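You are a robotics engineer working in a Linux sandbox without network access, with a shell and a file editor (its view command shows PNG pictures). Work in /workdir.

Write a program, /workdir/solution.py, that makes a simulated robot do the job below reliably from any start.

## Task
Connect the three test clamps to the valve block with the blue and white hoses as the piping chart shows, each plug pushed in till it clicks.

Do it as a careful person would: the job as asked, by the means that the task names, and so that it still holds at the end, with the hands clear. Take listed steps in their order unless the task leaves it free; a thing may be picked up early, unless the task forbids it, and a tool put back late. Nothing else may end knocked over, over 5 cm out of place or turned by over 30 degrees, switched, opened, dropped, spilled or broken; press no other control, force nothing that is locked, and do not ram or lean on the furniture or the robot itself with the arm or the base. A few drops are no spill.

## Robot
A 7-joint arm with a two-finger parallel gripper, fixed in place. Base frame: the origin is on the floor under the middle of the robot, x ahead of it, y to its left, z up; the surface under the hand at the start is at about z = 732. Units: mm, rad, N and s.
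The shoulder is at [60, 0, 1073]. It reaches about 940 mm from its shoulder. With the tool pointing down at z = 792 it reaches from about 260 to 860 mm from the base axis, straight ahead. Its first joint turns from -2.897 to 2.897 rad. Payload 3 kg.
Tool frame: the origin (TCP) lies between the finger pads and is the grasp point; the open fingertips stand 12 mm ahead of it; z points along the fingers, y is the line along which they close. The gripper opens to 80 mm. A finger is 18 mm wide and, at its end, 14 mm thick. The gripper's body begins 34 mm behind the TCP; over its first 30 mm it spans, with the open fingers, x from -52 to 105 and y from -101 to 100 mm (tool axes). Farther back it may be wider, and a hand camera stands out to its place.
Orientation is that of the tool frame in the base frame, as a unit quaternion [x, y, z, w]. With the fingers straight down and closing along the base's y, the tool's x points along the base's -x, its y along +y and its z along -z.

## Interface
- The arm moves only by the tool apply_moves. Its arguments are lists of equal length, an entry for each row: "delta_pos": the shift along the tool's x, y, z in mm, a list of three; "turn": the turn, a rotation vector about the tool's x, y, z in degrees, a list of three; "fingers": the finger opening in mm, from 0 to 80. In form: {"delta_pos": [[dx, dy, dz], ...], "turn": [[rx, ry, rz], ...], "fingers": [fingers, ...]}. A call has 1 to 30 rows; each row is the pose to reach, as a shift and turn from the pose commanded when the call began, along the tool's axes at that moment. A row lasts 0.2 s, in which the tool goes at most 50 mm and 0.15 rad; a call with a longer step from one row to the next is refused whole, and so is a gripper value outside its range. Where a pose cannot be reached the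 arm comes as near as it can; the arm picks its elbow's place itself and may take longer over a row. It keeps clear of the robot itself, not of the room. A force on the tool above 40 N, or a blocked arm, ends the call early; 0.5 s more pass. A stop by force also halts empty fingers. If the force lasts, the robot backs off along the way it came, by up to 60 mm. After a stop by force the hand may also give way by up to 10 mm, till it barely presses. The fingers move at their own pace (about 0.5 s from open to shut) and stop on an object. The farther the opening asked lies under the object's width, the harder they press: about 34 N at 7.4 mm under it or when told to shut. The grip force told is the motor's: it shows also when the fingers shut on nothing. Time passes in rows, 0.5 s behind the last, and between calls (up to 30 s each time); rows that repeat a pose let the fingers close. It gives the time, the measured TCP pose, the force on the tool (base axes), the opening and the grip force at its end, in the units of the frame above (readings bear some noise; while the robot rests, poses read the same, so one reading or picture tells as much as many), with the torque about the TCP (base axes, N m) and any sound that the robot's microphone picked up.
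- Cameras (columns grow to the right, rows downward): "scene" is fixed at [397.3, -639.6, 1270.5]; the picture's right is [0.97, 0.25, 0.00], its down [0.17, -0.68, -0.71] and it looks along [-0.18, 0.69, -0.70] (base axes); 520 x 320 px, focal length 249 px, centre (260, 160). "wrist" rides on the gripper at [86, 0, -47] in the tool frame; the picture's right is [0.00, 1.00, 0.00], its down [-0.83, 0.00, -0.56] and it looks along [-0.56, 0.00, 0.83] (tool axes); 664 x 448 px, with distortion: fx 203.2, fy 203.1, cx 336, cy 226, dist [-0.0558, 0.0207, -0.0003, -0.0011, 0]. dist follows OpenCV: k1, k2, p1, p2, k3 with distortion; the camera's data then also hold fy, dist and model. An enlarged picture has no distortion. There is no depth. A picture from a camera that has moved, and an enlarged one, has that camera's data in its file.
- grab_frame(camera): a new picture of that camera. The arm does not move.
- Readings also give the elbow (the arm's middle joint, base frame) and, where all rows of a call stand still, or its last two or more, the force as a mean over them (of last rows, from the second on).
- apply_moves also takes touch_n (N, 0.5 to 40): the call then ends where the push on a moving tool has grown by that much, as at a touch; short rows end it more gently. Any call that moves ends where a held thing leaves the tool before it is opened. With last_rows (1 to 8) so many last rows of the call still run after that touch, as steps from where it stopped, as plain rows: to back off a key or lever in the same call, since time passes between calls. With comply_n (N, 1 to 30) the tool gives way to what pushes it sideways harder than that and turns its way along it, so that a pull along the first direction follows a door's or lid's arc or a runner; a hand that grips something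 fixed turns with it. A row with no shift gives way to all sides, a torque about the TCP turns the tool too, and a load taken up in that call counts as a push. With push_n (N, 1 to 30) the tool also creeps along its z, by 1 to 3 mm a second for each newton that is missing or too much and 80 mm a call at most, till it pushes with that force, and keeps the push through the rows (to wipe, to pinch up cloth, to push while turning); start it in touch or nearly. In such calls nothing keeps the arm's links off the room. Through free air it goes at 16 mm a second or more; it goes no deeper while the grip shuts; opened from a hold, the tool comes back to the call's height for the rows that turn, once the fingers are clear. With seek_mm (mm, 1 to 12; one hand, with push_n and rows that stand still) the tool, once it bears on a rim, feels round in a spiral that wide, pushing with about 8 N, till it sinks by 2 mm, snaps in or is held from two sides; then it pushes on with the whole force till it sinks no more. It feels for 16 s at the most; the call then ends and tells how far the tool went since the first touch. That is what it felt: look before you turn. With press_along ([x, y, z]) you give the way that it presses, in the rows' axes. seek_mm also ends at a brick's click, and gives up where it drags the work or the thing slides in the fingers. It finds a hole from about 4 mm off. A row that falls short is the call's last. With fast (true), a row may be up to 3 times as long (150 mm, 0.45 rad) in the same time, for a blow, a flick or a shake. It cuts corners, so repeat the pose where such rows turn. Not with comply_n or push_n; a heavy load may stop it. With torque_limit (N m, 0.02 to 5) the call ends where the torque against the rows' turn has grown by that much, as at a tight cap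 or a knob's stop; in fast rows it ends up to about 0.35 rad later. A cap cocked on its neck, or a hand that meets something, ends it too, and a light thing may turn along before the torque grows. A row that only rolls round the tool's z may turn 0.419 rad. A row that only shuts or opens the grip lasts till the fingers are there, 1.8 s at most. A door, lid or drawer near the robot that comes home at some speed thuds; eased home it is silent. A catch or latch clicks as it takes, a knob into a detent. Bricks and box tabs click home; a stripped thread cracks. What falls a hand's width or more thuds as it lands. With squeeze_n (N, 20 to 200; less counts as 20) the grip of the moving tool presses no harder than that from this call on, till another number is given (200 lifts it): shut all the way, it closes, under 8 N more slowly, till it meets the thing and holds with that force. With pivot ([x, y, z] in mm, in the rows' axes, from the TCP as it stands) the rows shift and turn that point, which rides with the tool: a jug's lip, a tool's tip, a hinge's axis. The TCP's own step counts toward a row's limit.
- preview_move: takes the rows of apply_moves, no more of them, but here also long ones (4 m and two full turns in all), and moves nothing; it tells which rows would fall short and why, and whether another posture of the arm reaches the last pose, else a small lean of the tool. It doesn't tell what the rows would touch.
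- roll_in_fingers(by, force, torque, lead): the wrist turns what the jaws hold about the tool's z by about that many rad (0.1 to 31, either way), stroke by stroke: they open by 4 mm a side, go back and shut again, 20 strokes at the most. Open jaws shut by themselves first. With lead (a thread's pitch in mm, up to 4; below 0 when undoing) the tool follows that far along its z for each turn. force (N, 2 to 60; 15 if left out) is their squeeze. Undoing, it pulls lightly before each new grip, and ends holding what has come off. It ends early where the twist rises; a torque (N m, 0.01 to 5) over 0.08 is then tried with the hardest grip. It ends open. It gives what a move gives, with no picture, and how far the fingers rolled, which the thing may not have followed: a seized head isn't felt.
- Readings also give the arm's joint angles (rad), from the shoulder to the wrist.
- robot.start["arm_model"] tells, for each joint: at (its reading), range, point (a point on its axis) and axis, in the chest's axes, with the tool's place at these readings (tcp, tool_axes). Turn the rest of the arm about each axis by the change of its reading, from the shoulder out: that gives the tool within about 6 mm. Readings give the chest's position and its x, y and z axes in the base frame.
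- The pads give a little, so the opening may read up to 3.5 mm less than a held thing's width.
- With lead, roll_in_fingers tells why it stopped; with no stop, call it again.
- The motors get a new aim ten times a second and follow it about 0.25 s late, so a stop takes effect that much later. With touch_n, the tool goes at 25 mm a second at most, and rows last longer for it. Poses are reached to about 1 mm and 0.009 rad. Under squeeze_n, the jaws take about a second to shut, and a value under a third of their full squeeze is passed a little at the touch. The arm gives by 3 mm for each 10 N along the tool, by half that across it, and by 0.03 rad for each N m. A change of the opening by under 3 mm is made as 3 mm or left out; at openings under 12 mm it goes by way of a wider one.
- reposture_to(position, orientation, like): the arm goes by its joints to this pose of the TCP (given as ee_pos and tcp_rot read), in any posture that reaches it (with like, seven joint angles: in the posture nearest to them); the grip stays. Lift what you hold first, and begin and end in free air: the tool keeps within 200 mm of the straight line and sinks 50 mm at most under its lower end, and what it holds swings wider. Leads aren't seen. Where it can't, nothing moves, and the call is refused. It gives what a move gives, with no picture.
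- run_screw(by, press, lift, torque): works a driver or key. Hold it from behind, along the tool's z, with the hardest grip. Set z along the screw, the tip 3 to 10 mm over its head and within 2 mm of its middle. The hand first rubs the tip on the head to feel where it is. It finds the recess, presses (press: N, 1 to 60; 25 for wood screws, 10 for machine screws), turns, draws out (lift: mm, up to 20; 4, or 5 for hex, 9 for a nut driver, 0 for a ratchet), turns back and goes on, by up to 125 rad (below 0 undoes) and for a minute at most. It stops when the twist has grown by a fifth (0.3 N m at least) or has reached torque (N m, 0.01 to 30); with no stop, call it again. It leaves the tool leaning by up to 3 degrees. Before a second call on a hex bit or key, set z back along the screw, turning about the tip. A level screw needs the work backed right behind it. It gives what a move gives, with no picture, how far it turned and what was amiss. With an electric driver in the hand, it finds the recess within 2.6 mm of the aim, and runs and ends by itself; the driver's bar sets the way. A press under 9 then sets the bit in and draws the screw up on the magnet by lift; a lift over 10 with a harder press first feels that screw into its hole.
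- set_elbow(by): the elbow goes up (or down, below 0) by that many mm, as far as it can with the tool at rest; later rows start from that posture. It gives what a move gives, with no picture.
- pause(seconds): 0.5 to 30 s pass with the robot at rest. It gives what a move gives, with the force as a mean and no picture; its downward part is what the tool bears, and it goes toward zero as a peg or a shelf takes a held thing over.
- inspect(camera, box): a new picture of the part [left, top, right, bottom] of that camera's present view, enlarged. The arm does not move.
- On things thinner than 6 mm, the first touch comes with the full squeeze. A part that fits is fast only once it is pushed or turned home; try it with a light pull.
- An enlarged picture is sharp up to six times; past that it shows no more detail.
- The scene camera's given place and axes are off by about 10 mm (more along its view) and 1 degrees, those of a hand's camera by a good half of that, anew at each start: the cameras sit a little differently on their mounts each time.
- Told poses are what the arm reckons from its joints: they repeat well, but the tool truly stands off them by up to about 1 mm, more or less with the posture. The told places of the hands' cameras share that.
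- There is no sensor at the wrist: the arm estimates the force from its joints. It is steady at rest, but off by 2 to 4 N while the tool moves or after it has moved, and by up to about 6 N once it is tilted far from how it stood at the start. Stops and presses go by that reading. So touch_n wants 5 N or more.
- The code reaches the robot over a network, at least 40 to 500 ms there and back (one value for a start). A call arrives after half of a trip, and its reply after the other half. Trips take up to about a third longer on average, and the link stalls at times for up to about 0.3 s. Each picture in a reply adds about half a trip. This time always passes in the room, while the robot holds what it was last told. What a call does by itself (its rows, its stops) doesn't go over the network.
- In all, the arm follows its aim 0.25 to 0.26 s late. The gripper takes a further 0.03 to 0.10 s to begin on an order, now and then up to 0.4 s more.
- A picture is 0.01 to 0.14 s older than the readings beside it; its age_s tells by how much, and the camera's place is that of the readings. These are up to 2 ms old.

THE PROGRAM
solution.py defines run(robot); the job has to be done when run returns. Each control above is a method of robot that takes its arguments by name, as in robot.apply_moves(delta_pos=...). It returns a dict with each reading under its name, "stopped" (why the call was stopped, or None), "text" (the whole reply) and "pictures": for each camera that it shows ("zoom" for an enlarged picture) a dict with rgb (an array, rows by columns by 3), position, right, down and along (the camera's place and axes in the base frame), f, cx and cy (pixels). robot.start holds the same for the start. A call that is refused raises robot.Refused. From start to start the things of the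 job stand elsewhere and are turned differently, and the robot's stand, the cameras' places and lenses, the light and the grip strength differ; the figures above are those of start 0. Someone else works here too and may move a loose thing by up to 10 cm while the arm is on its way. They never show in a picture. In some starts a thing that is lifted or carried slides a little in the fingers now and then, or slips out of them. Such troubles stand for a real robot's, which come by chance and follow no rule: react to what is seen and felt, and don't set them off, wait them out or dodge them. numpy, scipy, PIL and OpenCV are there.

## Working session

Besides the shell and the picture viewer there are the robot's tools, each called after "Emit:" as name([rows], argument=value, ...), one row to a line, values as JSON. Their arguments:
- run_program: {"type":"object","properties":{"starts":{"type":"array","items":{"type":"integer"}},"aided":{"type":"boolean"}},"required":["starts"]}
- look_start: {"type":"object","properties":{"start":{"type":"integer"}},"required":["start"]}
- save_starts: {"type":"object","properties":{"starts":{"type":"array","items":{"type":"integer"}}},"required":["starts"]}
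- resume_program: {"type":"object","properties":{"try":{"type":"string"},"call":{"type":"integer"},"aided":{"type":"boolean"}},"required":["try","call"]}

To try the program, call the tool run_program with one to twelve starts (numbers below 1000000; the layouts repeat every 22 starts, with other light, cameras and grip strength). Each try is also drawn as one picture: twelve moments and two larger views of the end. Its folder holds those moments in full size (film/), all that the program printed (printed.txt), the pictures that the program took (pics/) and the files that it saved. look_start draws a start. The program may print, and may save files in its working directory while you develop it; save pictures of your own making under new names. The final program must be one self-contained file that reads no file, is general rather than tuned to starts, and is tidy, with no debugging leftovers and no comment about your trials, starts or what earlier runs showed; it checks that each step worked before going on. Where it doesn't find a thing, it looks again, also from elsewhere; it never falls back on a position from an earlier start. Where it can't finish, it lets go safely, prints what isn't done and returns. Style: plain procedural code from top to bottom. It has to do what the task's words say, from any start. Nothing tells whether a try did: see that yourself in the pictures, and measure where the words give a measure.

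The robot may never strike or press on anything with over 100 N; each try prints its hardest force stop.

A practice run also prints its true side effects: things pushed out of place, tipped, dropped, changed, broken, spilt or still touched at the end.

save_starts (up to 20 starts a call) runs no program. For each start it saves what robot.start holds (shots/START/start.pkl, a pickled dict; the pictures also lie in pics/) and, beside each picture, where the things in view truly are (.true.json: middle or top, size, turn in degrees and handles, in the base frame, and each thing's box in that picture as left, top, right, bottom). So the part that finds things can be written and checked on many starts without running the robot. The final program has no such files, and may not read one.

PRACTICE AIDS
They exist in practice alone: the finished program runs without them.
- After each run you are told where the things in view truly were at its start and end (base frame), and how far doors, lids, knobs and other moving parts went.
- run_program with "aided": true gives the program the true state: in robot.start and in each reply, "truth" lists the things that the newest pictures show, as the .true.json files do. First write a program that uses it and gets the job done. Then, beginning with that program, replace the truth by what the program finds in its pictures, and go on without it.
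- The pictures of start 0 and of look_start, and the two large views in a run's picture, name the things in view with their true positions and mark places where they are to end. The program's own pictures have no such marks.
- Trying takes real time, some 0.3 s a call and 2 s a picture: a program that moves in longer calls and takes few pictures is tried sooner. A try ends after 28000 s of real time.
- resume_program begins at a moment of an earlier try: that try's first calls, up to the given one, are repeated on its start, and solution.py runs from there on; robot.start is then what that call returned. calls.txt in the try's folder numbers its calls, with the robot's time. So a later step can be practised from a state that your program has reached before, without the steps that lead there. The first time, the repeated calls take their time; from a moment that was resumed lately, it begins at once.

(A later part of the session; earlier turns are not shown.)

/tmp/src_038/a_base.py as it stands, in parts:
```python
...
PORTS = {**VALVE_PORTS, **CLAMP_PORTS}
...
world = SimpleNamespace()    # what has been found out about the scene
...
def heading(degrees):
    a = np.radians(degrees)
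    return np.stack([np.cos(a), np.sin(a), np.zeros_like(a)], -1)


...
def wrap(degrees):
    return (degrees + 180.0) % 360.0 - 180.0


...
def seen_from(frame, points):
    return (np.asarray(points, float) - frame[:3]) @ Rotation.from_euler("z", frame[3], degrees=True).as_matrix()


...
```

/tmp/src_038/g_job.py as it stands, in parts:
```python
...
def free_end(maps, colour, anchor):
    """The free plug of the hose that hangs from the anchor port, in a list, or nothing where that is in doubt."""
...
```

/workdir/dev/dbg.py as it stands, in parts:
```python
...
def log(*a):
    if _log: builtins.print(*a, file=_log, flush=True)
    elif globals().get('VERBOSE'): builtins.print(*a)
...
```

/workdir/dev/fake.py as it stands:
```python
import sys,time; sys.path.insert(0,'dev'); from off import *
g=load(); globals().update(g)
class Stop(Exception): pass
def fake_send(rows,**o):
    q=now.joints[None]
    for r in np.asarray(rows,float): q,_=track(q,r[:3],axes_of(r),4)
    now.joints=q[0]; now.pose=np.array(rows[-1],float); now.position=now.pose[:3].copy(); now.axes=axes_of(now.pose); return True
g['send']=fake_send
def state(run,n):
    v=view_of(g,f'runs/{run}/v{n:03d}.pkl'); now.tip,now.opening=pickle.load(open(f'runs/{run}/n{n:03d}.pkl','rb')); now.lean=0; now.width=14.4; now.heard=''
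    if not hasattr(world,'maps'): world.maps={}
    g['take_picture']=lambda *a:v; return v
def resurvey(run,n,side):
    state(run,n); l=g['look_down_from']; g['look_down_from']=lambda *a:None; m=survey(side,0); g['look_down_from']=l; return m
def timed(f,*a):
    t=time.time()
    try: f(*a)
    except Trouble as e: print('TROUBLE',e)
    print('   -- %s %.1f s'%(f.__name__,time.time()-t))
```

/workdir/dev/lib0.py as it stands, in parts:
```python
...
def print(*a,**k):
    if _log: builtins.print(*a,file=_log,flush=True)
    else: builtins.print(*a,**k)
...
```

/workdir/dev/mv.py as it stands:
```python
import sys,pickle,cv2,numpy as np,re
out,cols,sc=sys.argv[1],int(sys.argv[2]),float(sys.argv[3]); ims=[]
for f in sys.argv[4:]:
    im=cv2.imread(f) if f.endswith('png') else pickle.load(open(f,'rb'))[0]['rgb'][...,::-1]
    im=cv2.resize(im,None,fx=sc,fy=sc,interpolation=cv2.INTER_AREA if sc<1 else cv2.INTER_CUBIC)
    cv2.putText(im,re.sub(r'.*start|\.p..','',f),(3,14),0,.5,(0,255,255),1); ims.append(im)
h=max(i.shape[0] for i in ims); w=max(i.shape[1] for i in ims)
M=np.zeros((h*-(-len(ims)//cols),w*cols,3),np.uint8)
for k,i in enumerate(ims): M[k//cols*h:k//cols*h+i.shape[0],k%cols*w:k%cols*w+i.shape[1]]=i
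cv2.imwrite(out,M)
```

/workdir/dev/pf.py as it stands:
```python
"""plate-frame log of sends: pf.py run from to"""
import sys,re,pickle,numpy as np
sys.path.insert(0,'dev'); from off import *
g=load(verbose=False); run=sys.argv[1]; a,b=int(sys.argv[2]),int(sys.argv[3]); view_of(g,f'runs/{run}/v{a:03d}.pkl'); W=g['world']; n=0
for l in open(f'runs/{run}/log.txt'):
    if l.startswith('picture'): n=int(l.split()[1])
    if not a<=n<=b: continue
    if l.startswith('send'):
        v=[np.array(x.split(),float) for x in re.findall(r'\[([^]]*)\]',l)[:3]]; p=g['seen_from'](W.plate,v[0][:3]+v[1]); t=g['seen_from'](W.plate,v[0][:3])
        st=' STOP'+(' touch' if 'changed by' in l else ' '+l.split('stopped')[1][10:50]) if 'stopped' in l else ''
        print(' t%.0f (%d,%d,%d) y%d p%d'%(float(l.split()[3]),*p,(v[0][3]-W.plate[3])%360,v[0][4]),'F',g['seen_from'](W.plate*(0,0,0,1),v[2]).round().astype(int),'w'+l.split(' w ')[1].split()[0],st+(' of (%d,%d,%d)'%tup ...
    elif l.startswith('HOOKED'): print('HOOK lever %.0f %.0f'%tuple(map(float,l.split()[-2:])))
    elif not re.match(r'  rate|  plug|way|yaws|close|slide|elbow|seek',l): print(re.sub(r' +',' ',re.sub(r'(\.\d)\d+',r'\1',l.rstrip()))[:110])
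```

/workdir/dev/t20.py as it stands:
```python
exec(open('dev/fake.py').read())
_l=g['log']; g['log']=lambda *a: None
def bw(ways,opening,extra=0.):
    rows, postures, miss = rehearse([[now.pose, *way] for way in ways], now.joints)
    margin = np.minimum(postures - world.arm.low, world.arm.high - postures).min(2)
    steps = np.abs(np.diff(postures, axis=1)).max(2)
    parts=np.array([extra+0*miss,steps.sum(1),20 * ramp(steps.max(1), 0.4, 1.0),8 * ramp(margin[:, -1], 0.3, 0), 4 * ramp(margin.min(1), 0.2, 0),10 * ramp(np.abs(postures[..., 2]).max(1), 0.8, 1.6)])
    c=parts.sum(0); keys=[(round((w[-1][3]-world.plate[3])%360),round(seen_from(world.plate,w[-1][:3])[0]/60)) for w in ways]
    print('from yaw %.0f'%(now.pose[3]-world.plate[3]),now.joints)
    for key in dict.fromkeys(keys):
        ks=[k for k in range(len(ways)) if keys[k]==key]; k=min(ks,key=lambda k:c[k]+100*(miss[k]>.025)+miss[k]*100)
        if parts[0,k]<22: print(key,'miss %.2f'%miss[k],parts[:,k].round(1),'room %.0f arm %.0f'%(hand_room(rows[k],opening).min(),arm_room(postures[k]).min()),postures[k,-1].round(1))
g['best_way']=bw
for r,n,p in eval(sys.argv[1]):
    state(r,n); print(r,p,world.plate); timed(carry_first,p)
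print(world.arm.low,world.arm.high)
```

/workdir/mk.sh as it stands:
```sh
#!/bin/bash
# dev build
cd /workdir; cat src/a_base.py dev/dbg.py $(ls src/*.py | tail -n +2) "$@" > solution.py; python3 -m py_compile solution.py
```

Emit:
resume_program(try="038_start226", call=273)

```text
start 226: the program ran to its end; ended at 805 s after 36 calls; force stops 3, the hardest at 40 N; side effects: white line a is still touched; picture: runs/039_start226/film.png
truly, at the start (base frame, mm): blue test hose middle [334.0, 274.0, 724.0]; blue hose plug middle [440.0, 313.0, 728.0], turned -170.0 degrees; blue hose plug middle [447.0, 272.0, 728.0], turned -170.0 degrees; blue test hose middle [514.0, 439.0, 724.0]; blue hose plug middle [621.0, 477.0, 728.0], turned -171.0 degrees; blue hose plug middle [628.0, 436.0, 728.0], turned -171.0 degrees; blue test hose middle [472.0, -237.0, 726.0]; blue hose plug middle [584.0, -246.0, 728.0], turned 163.0 degrees; blue hose plug middle [574.0, -287.0, 728.0], turned 166.0 degrees; white test hose middle [545.0, 361.0, 724.0]; white hose plug middle [659.0, 355.0, 728.0], turned 166.0 degrees; white hose plug middle [649.0, 314.0, 728.0], turned 166.0 degrees; white test hose middle [450.0, -174.0, 729.0]; white hose plug middle [562.0, -153.0, 728.0], turned 162.0 degrees; white hose plug middle [542.0, -190.0, 728.0], turned 147.0 degrees; white test hose middle [445.0, -412.0, 724.0]
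truly, at the end (base frame, mm): blue test hose middle [481.0, 159.0, 866.0]; blue hose plug middle [388.0, 192.0, 794.0], turned -108.0 degrees; blue hose plug middle [522.0, 74.0, 783.0], turned -120.0 degrees; blue test hose middle [480.0, 66.0, 805.0]; blue hose plug middle [388.0, 74.0, 794.0], turned -78.0 degrees; blue hose plug middle [522.0, 174.0, 783.0], turned -56.0 degrees; blue test hose middle [472.0, -237.0, 726.0]; blue hose plug middle [584.0, -246.0, 728.0], turned 163.0 degrees; blue hose plug middle [574.0, -287.0, 728.0], turned 166.0 degrees; white test hose middle [443.0, 107.0, 871.0]; white hose plug middle [522.0, 126.0, 783.0], turned -116.0 degrees; white hose plug middle [388.0, 26.0, 794.0], turned -101.0 degrees; white test hose middle [450.0, -174.0, 729.0]; white hose plug middle [562.0, -153.0, 728.0], turned 162.0 degrees; white hose plug middle [542.0, -190.0, 728.0], turned 147.0 degrees; white test hose middle [462.0, 96.0, 949.0]
```

```bash
cd /workdir; R=runs/039_start226; python3 dev/mv.py v/a.png 3 0.9 $R/s001.png $R/s003.png $R/s005.png $R/v002.pkl $R/v003.pkl $R/v005.pkl; grep -c . $R/log.txt; grep "depth\|limit" $R/log.txt | sed 's/  */ /g' | cut -c1-170
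```

```text
40
depth 10.3 [-1. 2. 15.] rock 0 torque 0.30276073392499886
depth 11.2 [-1. 0. 22.] rock 0 torque 0.392301829000626
depth 11.2 [-2. 1. 23.] rock 4 torque 0.4586364942445537
depth 11.7 [ 1. 2. 25.] rock 4 torque 0.3781243638810312
depth 12.0 [-2. 0. 24.] rock 7 torque 0.36782736306605096
```

View /workdir/v/a.png

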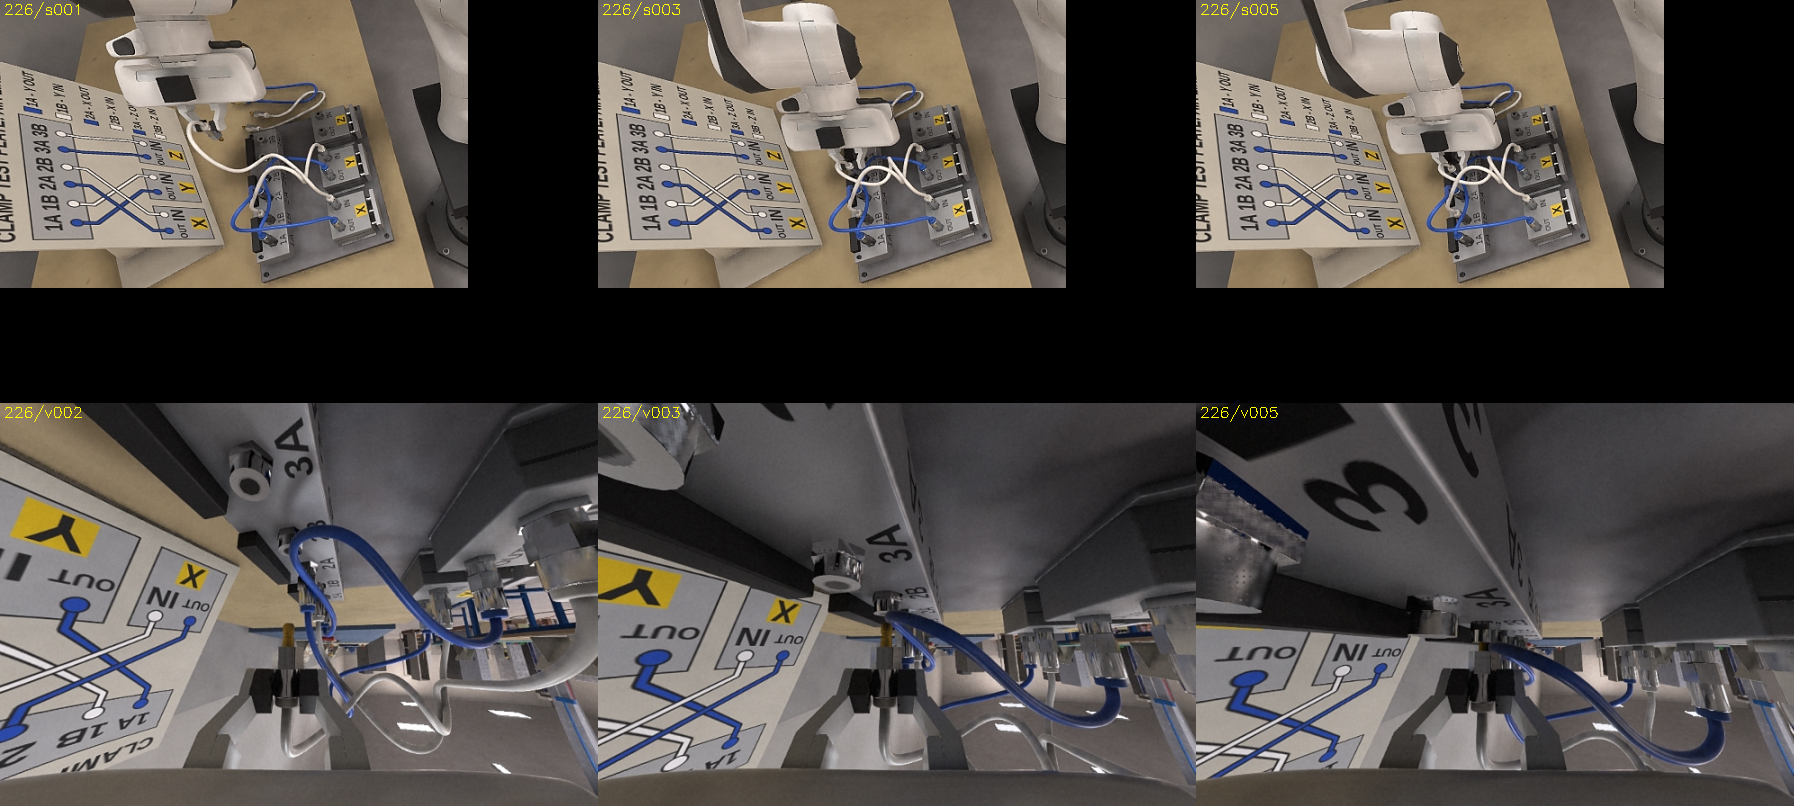

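```bash
cd /workdir; python3 dev/pf.py 038_start223 17 17 | cut -c1-150; python3 dev/pf.py 038_start240 17 17 | cut -c1-150; python3 dev/pf.py 038_start231 35 36 | cut -c1-150; python3 dev/pf.py 038_start240 55 56 | cut -c1-150 | head -24
```

```text
picture 17
spot [ 40. 350. 16.3] 0.0
aside [-63.9 247.8 11. ] 221.3 2.8 to [ 40. 350. 15.] False
 t150 (-65,246,34) y221 p0 F [0 2 0] w39.4 
 t152 (-65,246,11) y221 p0 F [ 0  1 -1] w39.4  STOP  the force on the tool passed its limit  of (-63,247,11)
 t153 (-65,246,12) y221 p0 F [-1  0 -1] w39.4 
 t155 (-65,246,12) y221 p0 F [-1  0 -1] w4.6 
 t158 (40,350,34) y206 p0 F [-2  3  1] w4.3 
 t159 (40,349,14) y206 p0 F [-1  1  0] w4.3 
 t161 (40,349,14) y206 p0 F [-2  2  1] w29.6 
 t162 (40,349,75) y206 p0 F [ 0  1 -1] w29.3 
 t166 (74,288,419) y179 p9 F [-1  0  0] w29.3 
picture 17
spot [ 60. 370. 16.3] 0.0
no way miss 0.1 []
aside [-62.3 259.4 11. ] -133.5 3.1 to [ 60. 370. 15.] False
 t163 (-63,258,35) y226 p0 F [1 1 1] w39.4 
 t165 (-62,258,11) y226 p0 F [1 1 1] w39.4  STOP  the force on the tool passed its limit  of (-62,259,10)
 t166 (-62,257,12) y226 p0 F [1 1 0] w39.4 
 t167 (-62,257,12) y226 p0 F [1 1 0] w4.6 
 t173 (60,369,35) y34 p0 F [-1  1  1] w4.6 
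 t175 (60,369,15) y34 p0 F [-1  0  2] w4.6 
 t176 (60,369,14) y34 p0 F [-1  0  2] w28.6 
 t178 (60,369,74) y34 p0 F [1 0 0] w28.6 
 t184 (47,268,409) y194 p3 F [ 1  1 -1] w28.6 
 t186 (45,254,427) y179 p3 F [-1  1 -1] w28.6 
picture 35
 t375 (52,302,14) y74 p47 F [-3 -4  4] w28.8  STOP  the force on the tool passed its limit  of (56,316,16)
 t376 (52,302,14) y74 p45 F [-1 -2  0] w14.5 
took high -1.8 width 14.5
 t378 (52,302,68) y74 p45 F [-2 -1 -2] w14.5 
picture 36
held 44.4 0.4 -1.2 (-6.5) lean 3.1 clear 0.8 width 14.5
TROUBLE the plug was taken badly
 t382 (52,302,17) y74 p45 F [-3  0 -1] w14.5 
 t384 (52,302,17) y74 p45 F [-3  0 -1] w28.5 
 t388 (47,285,90) y74 p45 F [-1 -2  0] w28.5 
===== 1B Y IN white 1B
 t393 (93,269,404) y180 p22 F [1 1 1] w28.5 
picture 55
held 39.6 -0.2 -9.7 (-10.4) lean 1.4 clear 0.8 width 14.6
 t655 (57,-78,99) y194 p-43 F [ 2  0 -1] w14.6 
 t657 (57,-78,90) y194 p-43 F [ 2  2 -1] w14.3  STOP touch of (57,-78,84)
depth 2.6
 t659 (58,-78,85) y194 p-43 F [ 5  1 21] w14.3 
depth 7.7 [ 2. 3. 22.] rock 0 torque -1.6
 t660 (58,-78,84) y194 p-43 F [ 2  1 23] w14.3 
depth 8.1 [-0. 1. 25.] rock 0 torque -1.7
 t662 (58,-78,84) y194 p-43 F [ 2  1 23] w14.3 
 t663 (59,-78,82) y194 p-39 F [-5  0 18] w14.3 
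 t664 (58,-79,83) y194 p-43 F [0 0 1] w14.3  STOP  the force on the tool passed its limit  of (58,-78,75)
 t665 (58,-79,83) y194 p-39 F [0 0 0] w14.3 
 t669 (58,-79,150) y194 p-39 F [ 2  1 -2] w14.3 
picture 56
held 38.9 0.8 -14.0 (-10.0) lean 2.9 clear 0.8 width 14.3
 t672 (55,-79,97) y194 p-43 F [ 1  1 -2] w14.3 
 t674 (55,-79,89) y194 p-43 F [2 1 0] w14.3  STOP touch of (55,-79,83)
depth 3.1
 t675 (55,-79,88) y194 p-43 F [0 2 1] w14.3  STOP  the force on the tool passed its limit  of (55,-79,76)
 t676 (55,-79,88) y194 p-41 F [0 2 0] w14.3 
 t679 (56,-79,149) y194 p-41 F [ 1  1 -3] w14.3 
```

```bash
cd /workdir; python3 dev/mv.py v/a.png 3 0.7 runs/038_start224/v059.pkl runs/038_start233/v069.pkl runs/038_start239/v091.pkl runs/038_start229/v065.pkl runs/038_start233/v074.pkl runs/034_start122/v062.pkl; for r in runs/034_* runs/038_*; do echo -n "${r: -3}: "; python3 dev/lc.py ${r#runs/} | grep -E "Z OUT 3A|Z IN 3B" | grep -oE "(3A|3B|ZOUT|ZIN),y[0-9]+,t-?[0-9]+|UNPLUG|aside|=>" | tr '\n' ' '; echo; done
```

```text
121: 
122: 3A,y240,t-75 UNPLUG 3A,y225,t-70 aside aside aside 3B,y330,t-95 
123: 
124: aside aside aside 3A,y225,t-70 UNPLUG 3A,y345,t-105 aside aside => aside => ZIN,y195,t-80 
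125: 3A,y240,t-75 aside ZIN,y180,t-80 
126: aside ZOUT,y205,t-85 ZIN,y195,t-90 
127: aside 3A,y225,t-75 aside ZIN,y180,t-65 
128: aside ZOUT,y205,t-55 aside aside ZIN,y195,t-80 
221: ZOUT,y190,t-85 aside ZIN,y195,t-80 
222: ZOUT,y220,t-75 aside aside ZIN,y210,t-80 aside aside 
223: ZOUT,y190,t-85 aside aside ZIN,y195,t-80 
224: 3A,y225,t-75 UNPLUG 3A,y225,t-70 UNPLUG 3A,y225,t-75 aside aside 3B,y215,t-75 aside 
226: 3A,y225,t-70 UNPLUG 3A,y345,t-105 aside => => ZIN,y180,t-65 aside 
229: 3A,y240,t-70 UNPLUG 3A,y240,t-75 aside aside 3B,y215,t-75 => 3B,y215,t-75 aside 
230: ZOUT,y205,t-55 => aside ZOUT,y210,t-90 aside aside aside => aside ZIN,y210,t-80 
231: ZOUT,y205,t-55 ZIN,y195,t-80 
233: 3A,y240,t-75 UNPLUG 3A,y225,t-70 UNPLUG 3A,y225,t-75 aside ZIN,y210,t-85 
239: 3A,y225,t-75 aside aside aside UNPLUG 3A,y225,t-80 aside 3B,y215,t-80 
240: 3A,y195,t-75 => ZOUT,y205,t-90 => ZIN,y195,t-90 
241: ZOUT,y190,t-90 aside ZIN,y195,t-90 
```

View /workdir/v/a.png

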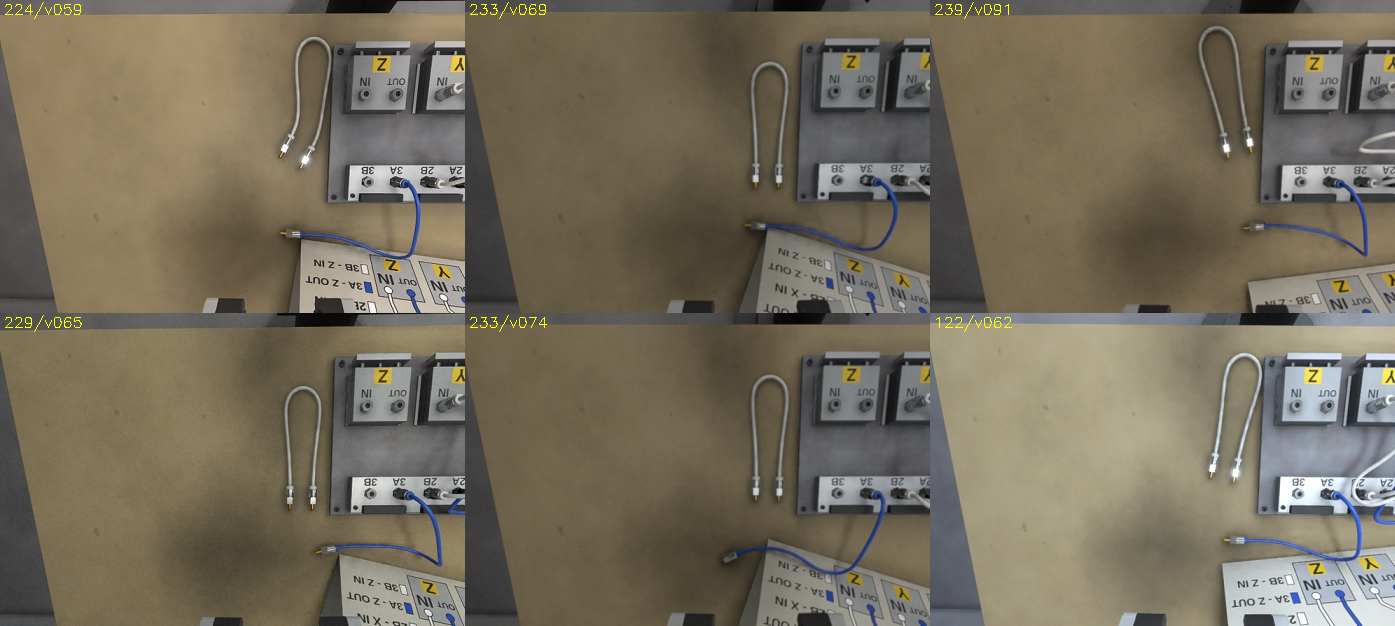

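```bash
cd /workdir; for s in 224 233 239 229; do python3 dev/lc.py 038_start$s | grep -E "Z OUT 3A blue -" | head -1 | grep -oE "#[0-9]+\[" | head -1; done; python3 dev/t20.py "(('038_start224',57,['Z OUT','3A']),('038_start233',67,['Z OUT','3A']),('038_start239',87,['Z OUT','3A']),('038_start229',63,['Z OUT','3A']))" | cut -c1-150
```

```text
#57[
#67[
#87[
#63[
038_start224 ['Z OUT', '3A'] [406.18  50.1  720.99   0.1 ]
from yaw -364 [-0.16  0.5  -0.49  2.37  2.25  0.73  0.56]
(255, -1) miss 0.00 [15.   5.8  0.   3.2  1.3  0. ] room 11 arm 167 [ 0.   0.1 -0.5  2.9  1.2  0.9 -2.9]
(240, -1) miss 0.00 [14.2  5.6  0.   5.   2.9  0. ] room 11 arm 171 [ 0.1  0.1 -0.5  2.9  1.5  0.8 -2.9]
(270, -1) miss 0.00 [16.8  6.   0.   1.2  0.   0. ] room 11 arm 161 [-0.   0.1 -0.4  2.8  1.   0.9 -2.9]
(285, -1) miss 0.00 [17.8  6.2  0.   0.   0.   0.1] room 11 arm 168 [ 0.1  0.2 -0.5  2.7  0.8  1.  -3. ]
(220, -1) miss 0.02 [13.   5.7  0.   6.9  4.   0.1] room 11 arm 167 [ 0.3  0.  -0.7  3.   1.9  0.7 -2.9]
(300, -1) miss 0.00 [18.2  6.4  0.   0.   0.   0. ] room 11 arm 169 [ 0.1  0.2 -0.5  2.6  0.6  1.1 -3. ]
(205, -1) miss 0.00 [11.7  6.   0.   7.7  4.   3.7] room 11 arm 163 [ 0.6 -0.  -1.   3.   2.3  0.6 -3. ]
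(315, -1) miss 0.00 [17.5  6.5  0.   0.   0.   0. ] room 11 arm 170 [ 0.2  0.3 -0.5  2.6  0.5  1.1 -3.1]
(190, -1) miss 0.10 [10.5  6.6  0.   8.   4.   0. ] room 11 arm 147 [ 0.1 -0.  -0.4  3.   2.6  0.6 -3.1]
(330, -1) miss 0.31 [15.9  5.1  0.   8.   4.  10. ] room 11 arm 124 [-1.8 -1.7  1.7  2.4  1.3  2.2  2.1]
(175, -1) miss 0.32 [ 8.1  7.7  1.9  8.   4.  10. ] room 11 arm 109 [ 0.6 -1.3 -2.3  3.  -2.9  0.7  1. ]
(345, -1) miss 0.18 [15.6  4.9  0.   8.   4.  10. ] room 11 arm 117 [-1.8 -1.7  1.7  2.4  1.2  2.1  2.1]
(160, -1) miss 0.43 [12.7 10.2  2.7  8.   4.  10. ] room 4 arm 97 [ 2.2  1.2 -0.9  3.   2.9  0.6 -1. ]
(255, 1) miss 0.00 [14.7  5.7  0.   0.   0.   0. ] room 11 arm 162 [ 0.1  0.3 -0.3  2.5  1.3  0.9 -2.7]
(240, 1) miss 0.00 [14.4  5.5  0.   0.   0.   0. ] room 11 arm 150 [ 0.1  0.3 -0.3  2.6  1.6  0.8 -2.7]
(270, 1) miss 0.00 [15.4  5.9  0.   0.   0.   0. ] room 11 arm 160 [ 0.   0.4 -0.3  2.4  1.1  1.  -2.8]
(285, 1) miss 0.00 [16.1  6.1  0.   0.   0.   0. ] room 11 arm 155 [ 0.   0.4 -0.3  2.3  0.9  1.1 -2.8]
(300, 1) miss 0.00 [16.6  6.7  0.   0.   0.   0. ] room 11 arm 147 [ 0.1  0.5 -0.3  2.2  0.7  1.2 -2.9]
(315, 1) miss 0.04 [17.   7.4  0.   0.   0.   0. ] room 11 arm 117 [ 0.1  0.5 -0.3  2.2  0.5  1.2 -3. ]
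(330, 1) miss 0.58 [16.4  5.   0.8  8.   4.  10. ] room 11 arm 104 [ 1.1  1.7 -1.5  2.   1.4  2.3  2.1]
(225, 1) miss 0.00 [15.3  5.5  0.   0.   0.   0. ] room 7 arm 139 [ 0.2  0.3 -0.4  2.6  1.9  0.7 -2.7]
(345, 1) miss 0.38 [15.1  4.6  0.2  8.   4.  10. ] room 11 arm 97 [ 1.1  1.7 -1.5  2.   1.3  2.2  2.1]
TROUBLE there is no way to port Z OUT
   -- carry_first 2.2 s
038_start233 ['Z OUT', '3A'] [286.27 427.28 721.34  45.16]
from yaw -364 [ 0.72  0.52 -0.31  2.25  2.49  0.53  0.51]
(255, -1) miss 0.00 [15.8  6.   0.   0.   0.   0. ] room 11 arm 164 [ 0.7  0.2  0.   2.6  1.4  0.7 -2.7]
(240, -1) miss 0.00 [15.2  5.9  0.   0.   0.   0. ] room 11 arm 171 [ 0.8  0.2 -0.   2.7  1.8  0.7 -2.8]
(270, -1) miss 0.00 [17.3  6.2  0.   0.   0.   0. ] room 11 arm 158 [ 0.7  0.3  0.   2.6  1.1  0.8 -2.7]
(285, -1) miss 0.00 [17.9  6.4  0.   0.   0.   0. ] room 11 arm 166 [ 0.8  0.3 -0.1  2.5  0.9  1.  -2.7]
(220, -1) miss 0.00 [14.5  5.9  0.   0.   0.   0. ] room 11 arm 166 [ 0.9  0.2 -0.1  2.7  2.2  0.6 -2.8]
(300, -1) miss 0.00 [17.9  6.5  0.   0.   0.   0. ] room 11 arm 158 [ 0.7  0.4 -0.   2.4  0.7  1.  -2.8]
(205, -1) miss 0.00 [13.5  6.   0.   1.7  0.   0. ] room 11 arm 161 [ 1.   0.2 -0.1  2.7  2.6  0.5 -2.9]
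(315, -1) miss 0.00 [17.  7.  0.  0.  0.  0.] room 11 arm 170 [ 1.1  0.4 -0.4  2.3  0.7  1.2 -2.9]
(190, -1) miss 0.04 [11.5  7.4  0.   4.1  4.  10. ] room 11 arm 116 [ 2.1 -1.4 -2.1  2.8 -2.7  0.9  1.2]
(330, -1) miss 0.68 [15.3  5.6  0.   8.   4.  10. ] room 11 arm 138 [-1.1 -1.7  1.6  2.1  1.5  2.3  2.1]
(175, -1) miss 0.05 [ 8.   7.   2.7  4.2  4.  10. ] room 11 arm 132 [ 2.2 -1.3 -2.   2.9 -2.7  1.1  1.6]
(345, -1) miss 0.49 [15.3  5.2  0.   8.   4.   9.9] room 11 arm 137 [-1.1 -1.7  1.6  2.   1.4  2.3  2.1]
(160, -1) miss 0.07 [11.7  6.8  2.8  8.   4.  10. ] room 5 arm 154 [ 2.5 -1.  -1.9  2.9 -2.5  1.2  2.1]
(255, 1) miss 0.00 [15.2  5.8  0.   0.   0.   0. ] room 11 arm 149 [ 0.7  0.5  0.1  2.2  1.3  0.7 -2.5]
(240, 1) miss 0.00 [14.4  5.7  0.   0.   0.   0. ] room 11 arm 141 [ 0.7  0.5  0.1  2.3  1.6  0.6 -2.5]
(270, 1) miss 0.00 [16.1  6.1  0.   0.   0.   0. ] room 11 arm 157 [ 0.6  0.5  0.1  2.1  1.   0.9 -2.5]
(285, 1) miss 0.00 [16.9  6.6  0.   0.   0.   0. ] room 11 arm 139 [ 0.7  0.6  0.1  2.   0.8  1.  -2.5]
(300, 1) miss 0.02 [17.5  7.7  0.   0.   0.   0. ] room 11 arm 106 [ 0.8  0.7 -0.1  1.9  0.7  1.2 -2.7]
(315, 1) miss 0.00 [17.2  6.3  0.   0.   0.   0. ] room 11 arm 130 [ 0.8  0.7 -0.1  1.8  0.5  1.3 -2.7]
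(330, 1) miss 0.91 [16.3  5.8  7.9  8.   4.  10. ] room 11 arm 103 [ 1.7  1.7 -1.5  1.6  1.6  2.3  2.1]
(345, 1) miss 0.73 [15.1  5.5  2.1  8.   4.   9.1] room 11 arm 119 [-1.4 -1.7  1.5  1.5  1.5  2.3  2.1]
(225, 1) miss 0.00 [15.7  5.7  0.   0.   0.   0. ] room 7 arm 132 [ 0.9  0.4 -0.   2.3  2.   0.5 -2.6]
TROUBLE there is no way to port Z OUT
   -- carry_first 2.1 s
038_start239 ['Z OUT', '3A'] [454.48  99.95 720.34  -0.08]
from yaw -340 [-0.3   0.55 -0.03  2.15  2.03  0.54  0.56]
(255, -1) miss 0.00 [15.3  5.7  0.   1.4  0.   0. ] room 11 arm 168 [-0.4  0.1  0.1  2.8  1.3  0.8 -2.8]
(240, -1) miss 0.00 [14.2  5.5  0.   3.   1.2  0. ] room 11 arm 171 [-0.3  0.1  0.1  2.8  1.7  0.7 -2.9]
(270, -1) miss 0.00 [17.1  6.   0.   0.   0.   0. ] room 11 arm 167 [-0.3  0.2  0.   2.7  1.1  0.8 -2.8]
(285, -1) miss 0.00 [17.5  6.2  0.   0.   0.   0. ] room 11 arm 167 [-0.3  0.2  0.1  2.6  0.8  0.9 -2.8]
(220, -1) miss 0.00 [12.7  5.6  0.   4.4  2.2  0. ] room 11 arm 167 [-0.1  0.1  0.   2.9  2.1  0.6 -2.9]
(300, -1) miss 0.00 [17.9  6.5  0.   0.   0.   0. ] room 11 arm 168 [-0.   0.3 -0.2  2.6  0.7  1.  -2.9]
(205, -1) miss 0.00 [11.5  5.7  0.   4.9  2.3  0. ] room 11 arm 163 [ 0.   0.  -0.1  2.9  2.5  0.6 -3. ]
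(315, -1) miss 0.00 [17.4  6.6  0.   0.   0.   0. ] room 11 arm 170 [-0.1  0.3 -0.1  2.5  0.5  1.1 -2.9]
(190, -1) miss 0.04 [10.   6.1  0.   8.   4.   0. ] room 11 arm 158 [ 0.4  0.  -0.4  2.9  2.9  0.6 -3.1]
(330, -1) miss 0.00 [16.   6.8  0.   0.   0.   0. ] room 11 arm 172 [-0.2  0.3  0.1  2.4  0.3  1.1 -2.9]
(175, -1) miss 0.14 [ 6.7  7.   0.   8.   4.  10. ] room 11 arm 125 [ 1.1 -1.2 -2.1  3.  -2.9  0.9  1.6]
(345, -1) miss 0.00 [16.1  6.9  0.   0.   0.   0. ] room 11 arm 162 [ 0.3  0.4 -0.3  2.4  0.3  1.2 -3.1]
(160, -1) miss 0.26 [11.1  6.6  0.   8.   4.  10. ] room 4 arm 153 [ 1.4 -0.9 -1.9  3.  -2.7  1.1  2.1]
(255, 1) miss 0.00 [14.7  5.5  0.   0.   0.   0. ] room 11 arm 156 [-0.3  0.4  0.2  2.4  1.3  0.7 -2.6]
(240, 1) miss 0.00 [14.2  5.4  0.   0.   0.   0. ] room 11 arm 148 [-0.3  0.4  0.2  2.5  1.6  0.6 -2.7]
(270, 1) miss 0.00 [15.3  5.8  0.   0.   0.   0. ] room 11 arm 162 [-0.4  0.4  0.2  2.3  1.   0.8 -2.6]
(285, 1) miss 0.00 [15.9  6.1  0.   0.   0.   0. ] room 11 arm 165 [-0.1  0.5 -0.1  2.2  0.9  1.  -2.7]
(300, 1) miss 0.00 [16.4  6.4  0.   0.   0.   0. ] room 11 arm 164 [-0.2  0.5  0.   2.1  0.6  1.1 -2.7]
(315, 1) miss 0.00 [16.6  6.3  0.   0.   0.   0. ] room 11 arm 165 [ 0.   0.6 -0.1  2.   0.5  1.2 -2.8]
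(330, 1) miss 0.00 [16.3  6.4  0.   0.   0.   0. ] room 11 arm 165 [-0.1  0.6  0.   2.   0.3  1.3 -2.9]
(345, 1) miss 0.00 [15.1  6.6  0.   0.   0.   0. ] room 11 arm 160 [-0.2  0.6  0.2  1.9  0.1  1.3 -2.9]
(225, 1) miss 0.00 [15.2  5.4  0.   0.   0.   0. ] room 7 arm 139 [-0.2  0.3  0.2  2.5  2.   0.5 -2.8]
TROUBLE there is no way to port Z OUT
   -- carry_first 2.8 s
038_start229 ['Z OUT', '3A'] [405.19 149.66 721.03  -0.01]
from yaw -360 [-0.45  0.23 -0.05  2.74  2.54  0.68  0.15]
(255, -1) miss 0.00 [15.9  6.1  0.   5.5  3.3  0. ] room 11 arm 169 [ 0.3  0.  -0.4  2.9  1.6  0.8 -2.9]
(240, -1) miss 0.03 [15.4  6.1  0.   6.9  4.   0. ] room 11 arm 171 [ 0.4  0.  -0.4  3.   1.9  0.7 -2.9]
(270, -1) miss 0.00 [17.4  6.2  0.   3.8  1.8  0. ] room 11 arm 167 [ 0.2  0.1 -0.3  2.9  1.3  0.8 -2.9]
(285, -1) miss 0.00 [17.8  7.   0.   1.8  0.2  0. ] room 11 arm 167 [ 0.3  0.1 -0.4  2.8  1.   0.9 -2.9]
(220, -1) miss 0.05 [14.9  6.7  0.   8.   4.   0.1] room 11 arm 169 [ 0.7 -0.  -0.6  3.   2.4  0.6 -3. ]
(300, -1) miss 0.00 [17.9  6.6  0.   0.   0.   0.3] room 11 arm 168 [ 0.4  0.2 -0.5  2.7  0.9  1.  -2.9]
(205, -1) miss 0.30 [13.9  8.7  4.   8.   4.  10. ] room 11 arm 97 [ 0.8 -1.4 -2.4  3.  -2.8  0.6  0.5]
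(315, -1) miss 0.00 [16.9  7.5  0.   0.   0.   0. ] room 11 arm 170 [ 0.4  0.2 -0.4  2.7  0.7  1.  -3. ]
(190, -1) miss 0.29 [11.4  8.4  0.   8.   4.  10. ] room 11 arm 135 [ 1.2 -0.9 -2.   3.  -2.9  0.7  1.7]
(330, -1) miss 0.57 [15.2  5.6  6.   8.   4.  10. ] room 11 arm 129 [-1.6 -1.7  1.7  2.5  1.4  2.3  2.1]
(175, -1) miss 0.55 [ 7.8  8.7  0.   8.   4.  10. ] room 11 arm 147 [ 1.3 -0.8 -1.8  3.  -2.8  1.   2.1]
(345, -1) miss 0.39 [15.3  5.2  0.   8.   4.  10. ] room 11 arm 125 [-1.5 -1.7  1.7  2.4  1.3  2.3  2.1]
(160, -1) miss 1.39 [11.8  9.6 20.   8.   4.  10. ] room 4 arm 90 [-0.1 -1.6  2.6  3.   2.3  0.8  0.4]
(255, 1) miss 0.00 [15.3  6.   0.   0.   0.   0. ] room 11 arm 161 [ 0.   0.3 -0.   2.6  1.5  0.7 -2.7]
(240, 1) miss 0.00 [14.5  6.   0.   0.   0.   0. ] room 11 arm 152 [ 0.1  0.3 -0.   2.6  1.8  0.7 -2.8]
(270, 1) miss 0.00 [16.4  6.2  0.   0.   0.   0. ] room 11 arm 166 [-0.   0.3 -0.   2.5  1.2  0.8 -2.7]
(285, 1) miss 0.00 [17.2  6.5  0.   0.   0.   0. ] room 11 arm 145 [-0.1  0.4 -0.   2.4  1.   0.9 -2.7]
(300, 1) miss 0.00 [17.7  6.3  0.   0.   0.   0.2] room 11 arm 154 [ 0.4  0.5 -0.4  2.3  0.9  1.1 -2.9]
(315, 1) miss 0.00 [17.4  6.5  0.   0.   0.   0. ] room 11 arm 135 [ 0.4  0.5 -0.4  2.2  0.7  1.2 -2.9]
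(330, 1) miss 0.75 [16.2  5.5  9.8  8.   4.  10. ] room 11 arm 113 [-1.9 -1.7  1.6  2.   1.5  2.3  2.1]
(345, 1) miss 0.57 [15.   5.1  2.8  8.   4.  10. ] room 11 arm 114 [-1.8 -1.7  1.6  2.   1.4  2.3  2.1]
(225, 1) miss 0.00 [15.5  6.2  0.   0.   0.   0. ] room 7 arm 142 [ 0.3  0.2 -0.2  2.6  2.2  0.6 -2.8]
TROUBLE there is no way to port Z OUT
   -- carry_first 3.0 s
[-2.86 -1.73 -2.86  0.1  -2.86 -0.58 -3.65] [2.86 1.73 2.86 3.04 2.86 3.12 2.08]
```

```bash
cd /workdir; cat > dev/t23.py <<'E'
"""where free ends land: port yaw trail -> tip, direction"""
exec(open('dev/fake.py').read())
import glob,re
g['log']=lambda *a:None
out=[]
for r in sorted(glob.glob('runs/034_*')+glob.glob('runs/038_*')+glob.glob('runs/04*_*')):
    n=0; L=open(r+'/log.txt').read().split('\n'); cur=None
    for i,l in enumerate(L):
        if l.startswith('picture'): n=int(l.split()[1])
        if l.startswith('first'): w=l.split(); cur=[' '.join(w[4:]),float(w[1])%360,float(w[3])]
        if l.startswith('TROUBLE'): cur=None
        if l.startswith('doubts') and cur:
            if not (len(sys.argv)>1 and PORTS[cur[0]][1]*float(sys.argv[1])<0):
                side=1 if PORTS[cur[0]][1]>0 else -1
                m=resurvey(r[5:],n,side); col='blue' if cur[0] in('1A','2A','3A') or 'OUT' in cur[0] else 'white'
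                p=free_end(m,col,cur[0]); nxt=next((x.split()[0] for x in L[i:] if re.match('aside|unplug|took|TROUBLE',x)),'')
                out.append((cur[0],cur[1],cur[2],r[-3:],n,*(np.r_[seen_from(world.plate,p[0].tip)[:2],wrap(p[0].yaw-world.plate[3])] if p else [np.nan]*3),nxt))
            cur=None
pickle.dump(out,open('/tmp/land.pkl','wb'))
for o in sorted(out):
    port=PORTS[o[0]]; st=port-70*heading(o[1]); d=np.array([o[5],o[6],0])-st
    print('%-5s y%3.0f t%4.0f %s#%-3d tip %4.0f %4.0f dir %4.0f | along %3.0f left %4.0f %s'%(*o[:8],d@heading(o[2]),d@heading(o[2]+90),o[8]))
E
python3 dev/t23.py -1
```

```text
3A    y225 t -80 239#98  tip  158 -366 dir  -85 | along 342 left  -18 took
3A    y225 t -75 127#141 tip  171 -341 dir -100 | along 318 left  -29 took
3A    y225 t -75 224#59  tip  169 -275 dir  -93 | along 254 left  -14 unplug
3A    y225 t -75 224#70  tip  176 -381 dir  -83 | along 358 left  -34 aside
3A    y225 t -75 233#79  tip  170 -364 dir  -80 | along 340 left  -35 aside
3A    y225 t -75 239#91  tip  159 -215 dir  -84 | along 193 left   -8 aside
3A    y225 t -70 122#67  tip  196 -324 dir  -80 | along 307 left  -27 aside
3A    y225 t -70 124#59  tip  nan  nan dir  nan | along nan left  nan unplug
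3A    y225 t -70 224#65  tip  185 -297 dir  -83 | along 277 left  -28 unplug
3A    y225 t -70 226#158 tip  223 -290 dir  -79 | along 284 left   10 unplug
3A    y225 t -70 233#74  tip  199 -331 dir  -68 | along 314 left  -27 unplug
3A    y240 t -75 122#62  tip  159 -247 dir  -90 | along 239 left   -5 unplug
3A    y240 t -75 125#63  tip  182 -356 dir  -87 | along 349 left  -11 aside
3A    y240 t -75 229#70  tip  180 -295 dir  -83 | along 291 left    3 aside
3A    y240 t -75 233#69  tip  nan  nan dir  nan | along nan left  nan unplug
3A    y240 t -70 229#65  tip  183 -212 dir  -78 | along 212 left    8 unplug
3A    y345 t-105 124#64  tip  -16 -267 dir  -96 | along 206 left   39 aside
3A    y345 t-105 226#163 tip    2 -268 dir  -92 | along 202 left   57 aside
3B    y215 t -80 239#109 tip  162 -336 dir  -96 | along 255 left   -7 took
3B    y215 t -75 224#83  tip  151 -271 dir  -97 | along 188 left  -23 aside
3B    y215 t -75 229#87  tip  213 -326 dir  -84 | along 257 left   23 aside
3B    y330 t -95 122#80  tip  -16 -325 dir  -83 | along 237 left   -2 took
Z IN  y180 t -80 125#75  tip   10 -373 dir -100 | along 229 left  -33 took
Z IN  y180 t -65 127#154 tip   91 -341 dir  -79 | along 217 left   -4 took
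Z IN  y180 t -65 226#182 tip   42 -281 dir -106 | along 143 left  -23 aside
Z IN  y195 t -90 126#65  tip   -1 -339 dir -105 | along 215 left   -1 took
Z IN  y195 t -90 240#77  tip   -8 -344 dir  -97 | along 220 left   -9 took
Z IN  y195 t -90 241#68  tip    3 -319 dir  -97 | along 195 left    2 took
Z IN  y195 t -80 124#88  tip  -39 -274 dir -146 | along 142 left  -65 took
Z IN  y195 t -80 128#69  tip   14 -375 dir  -98 | along 249 left  -31 took
Z IN  y195 t -80 221#70  tip   12 -312 dir -104 | along 187 left  -22 took
Z IN  y195 t -80 223#69  tip   53 -353 dir  -77 | along 235 left   12 took
Z IN  y195 t -80 231#80  tip    4 -380 dir  -99 | along 253 left  -41 took
Z IN  y210 t -85 233#91  tip   11 -396 dir  -96 | along 289 left   -8 took
Z IN  y210 t -80 222#83  tip  -68 -244 dir -131 | along 125 left  -85 aside
Z IN  y210 t -80 230#97  tip  -56 -317 dir -117 | along 199 left  -85 took
Z OUT y190 t -90 241#56  tip  -13 -340 dir -105 | along 258 left  -15 took
Z OUT y190 t -85 221#59  tip   -6 -328 dir -106 | along 245 left  -29 took
Z OUT y190 t -85 223#56  tip   35 -304 dir  -89 | along 224 left   14 aside
Z OUT y205 t -90 240#63  tip    2 -300 dir  -78 | along 236 left    5 took
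Z OUT y205 t -85 126#55  tip    7 -326 dir -100 | along 262 left  -12 took
Z OUT y205 t -55 128#57  tip   45 -299 dir -109 | along 220 left  -95 aside
Z OUT y205 t -55 231#70  tip  135 -293 dir  -66 | along 267 left  -18 took
Z OUT y210 t -90 230#79  tip  -28 -250 dir -124 | along 191 left  -21 aside
Z OUT y220 t -75 222#71  tip   66 -266 dir  -81 | along 231 left   20 aside
```

```bash
cd /workdir; fs=""; for s in 221 222 223 224 229 230 231 233 239 240 241; do n=$(grep -c "^picture" runs/038_start$s/log.txt); fs="$fs runs/038_start$s/v$(printf %03d $((n-1))).pkl"; done; python3 dev/mv.py v/a.png 4 0.62 $fs; for s in 221 222 223 224 226 229 230 231 233 239 240 241; do echo -n "$s: "; grep -h "^first\|^second" runs/038_start$s/log.txt | awk '{printf "%s%d ", substr($1,1,1), ($2+720)%360}' | cut -c1-70; echo; done | grep .
```

```text
221: f300 s290 f300 s290 f245 s245 f245 s245 f190 s270 f195 s270 
222: f300 s290 f300 f300 s290 f250 s245 f245 s245 f220 s270 f210 s270 
223: f300 s290 f245 s290 f230 s245 f245 s245 f190 s270 f195 s270 
224: f315 s320 f245 s320 f250 s245 f290 s315 f225 f225 f225 s285 f215 s270 
226: f300 s285 f245 s315 f250 s300 f240 s300 s255 s300 s245 s300 s245 s245 
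229: f245 s300 f245 s320 f250 s300 f245 s255 f240 f240 s300 f215 f215 s285 
230: f300 s290 f300 s290 s295 f245 s245 f245 s245 f205 f210 s270 f210 s270 
231: f300 s290 f245 s290 f250 s245 f240 s245 f205 s270 f195 s270 
233: f245 f300 s290 f245 s290 f300 s245 f245 f245 s255 f240 f225 f225 s255 
239: f300 s320 f300 s290 f250 s245 f245 f240 f245 s245 f225 f225 s270 f215 
240: f300 s295 f245 s290 f250 s245 f245 s245 f195 f205 s270 f195 s270 
241: f245 s255 f300 s255 f235 s245 f245 s245 f190 s270 f195 s270 
```

View /workdir/v/a.png

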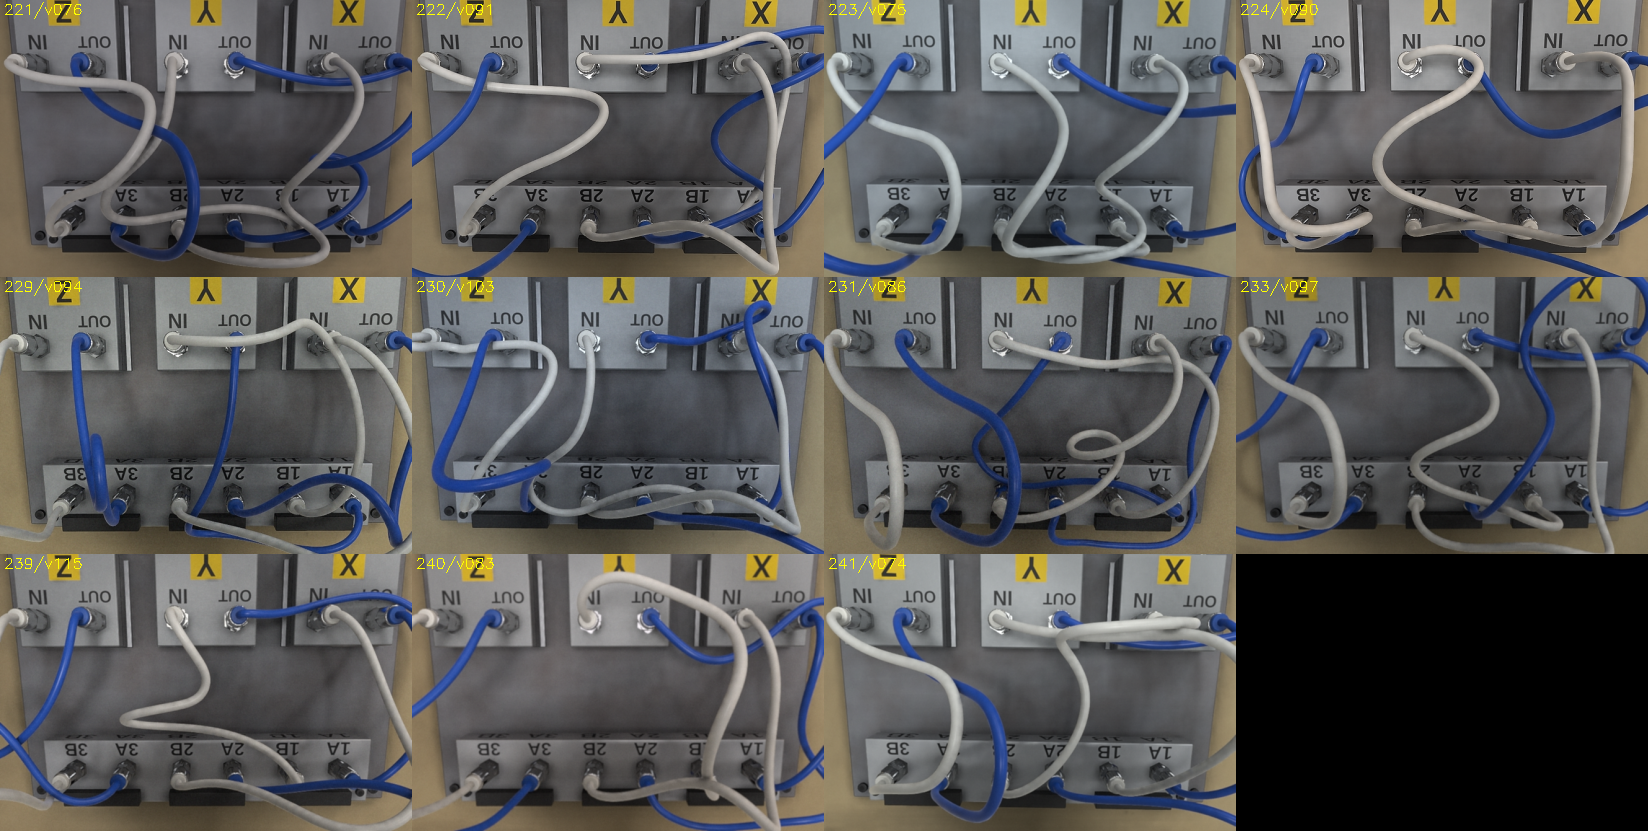

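```bash
cd /workdir; python3 dev/resume.py 038_start226 56 'yaw=now.pose[3]; plug_sits_well(True)
P=placed(world.plate,PORTS["2B"])
def look(): take_picture(P+corners((-35,35),(-35,35),(-14,40)))
def at(x,y,d): return shifted(plugging_pose("2B",yaw,d),placed(world.plate*(0,0,0,1),(x,y,0)))
go(at(25,0,-30),rest=2); look()
go(at(25,0,-2),step=10,rest=2); look()
go(at(-22,0,-2),at(-22,0,5),step=6,rest=2); look()
go(at(-22,0,-2),at(0,0,-2),step=6,rest=2); look()
go(at(0,0,-45),at(-35,10,-45),at(-35,10,-2),step=10,rest=2); look()
go(at(0,0,-2),at(18,-10,-2),at(18,-10,5),step=6,rest=2); look()
go(at(18,-10,-2),at(0,0,-2),step=6,rest=2); look()
go(at(0,0,-30),step=6,rest=2); look()'
```

```text
273 753.3 s inspect
```

Emit:
resume_program(try="038_start226", call=273)

```text
start 226: the program ran to its end; ended at 779 s after 18 calls; force stops 0; side effects: white line a is still touched; picture: runs/040_start226/film.png
truly, at the start (base frame, mm): blue test hose middle [334.0, 274.0, 724.0]; blue hose plug middle [440.0, 313.0, 728.0], turned -170.0 degrees; blue hose plug middle [447.0, 272.0, 728.0], turned -170.0 degrees; blue test hose middle [514.0, 439.0, 724.0]; blue hose plug middle [621.0, 477.0, 728.0], turned -171.0 degrees; blue hose plug middle [628.0, 436.0, 728.0], turned -171.0 degrees; blue test hose middle [472.0, -237.0, 726.0]; blue hose plug middle [584.0, -246.0, 728.0], turned 163.0 degrees; blue hose plug middle [574.0, -287.0, 728.0], turned 166.0 degrees; white test hose middle [545.0, 361.0, 724.0]; white hose plug middle [659.0, 355.0, 728.0], turned 166.0 degrees; white hose plug middle [649.0, 314.0, 728.0], turned 166.0 degrees; white test hose middle [450.0, -174.0, 729.0]; white hose plug middle [562.0, -153.0, 728.0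], turned 162.0 degrees; white hose plug middle [542.0, -190.0, 728.0], turned 147.0 degrees; white test hose middle [445.0, -412.0, 724.0]
truly, at the end (base frame, mm): blue test hose middle [485.0, 159.0, 867.0]; blue hose plug middle [388.0, 192.0, 794.0], turned -108.0 degrees; blue hose plug middle [522.0, 74.0, 783.0], turned -120.0 degrees; blue test hose middle [477.0, 67.0, 800.0]; blue hose plug middle [388.0, 74.0, 794.0], turned -78.0 degrees; blue hose plug middle [522.0, 174.0, 783.0], turned -56.0 degrees; blue test hose middle [472.0, -237.0, 726.0]; white test hose middle [449.0, 105.0, 870.0]; white hose plug middle [522.0, 126.0, 783.0], turned -116.0 degrees; white hose plug middle [388.0, 26.0, 794.0], turned -101.0 degrees; white test hose middle [450.0, -174.0, 729.0]; white test hose middle [466.0, 101.0, 867.0]; white hose plug middle [523.0, 27.0, 826.0], turned -164.0 degrees; white hose plug middle [388.0, 144.0, 794.0], turned -119.0 degrees; piping chart middle [780.0, -50.0, 853.0], turned -75.0 degrees
```

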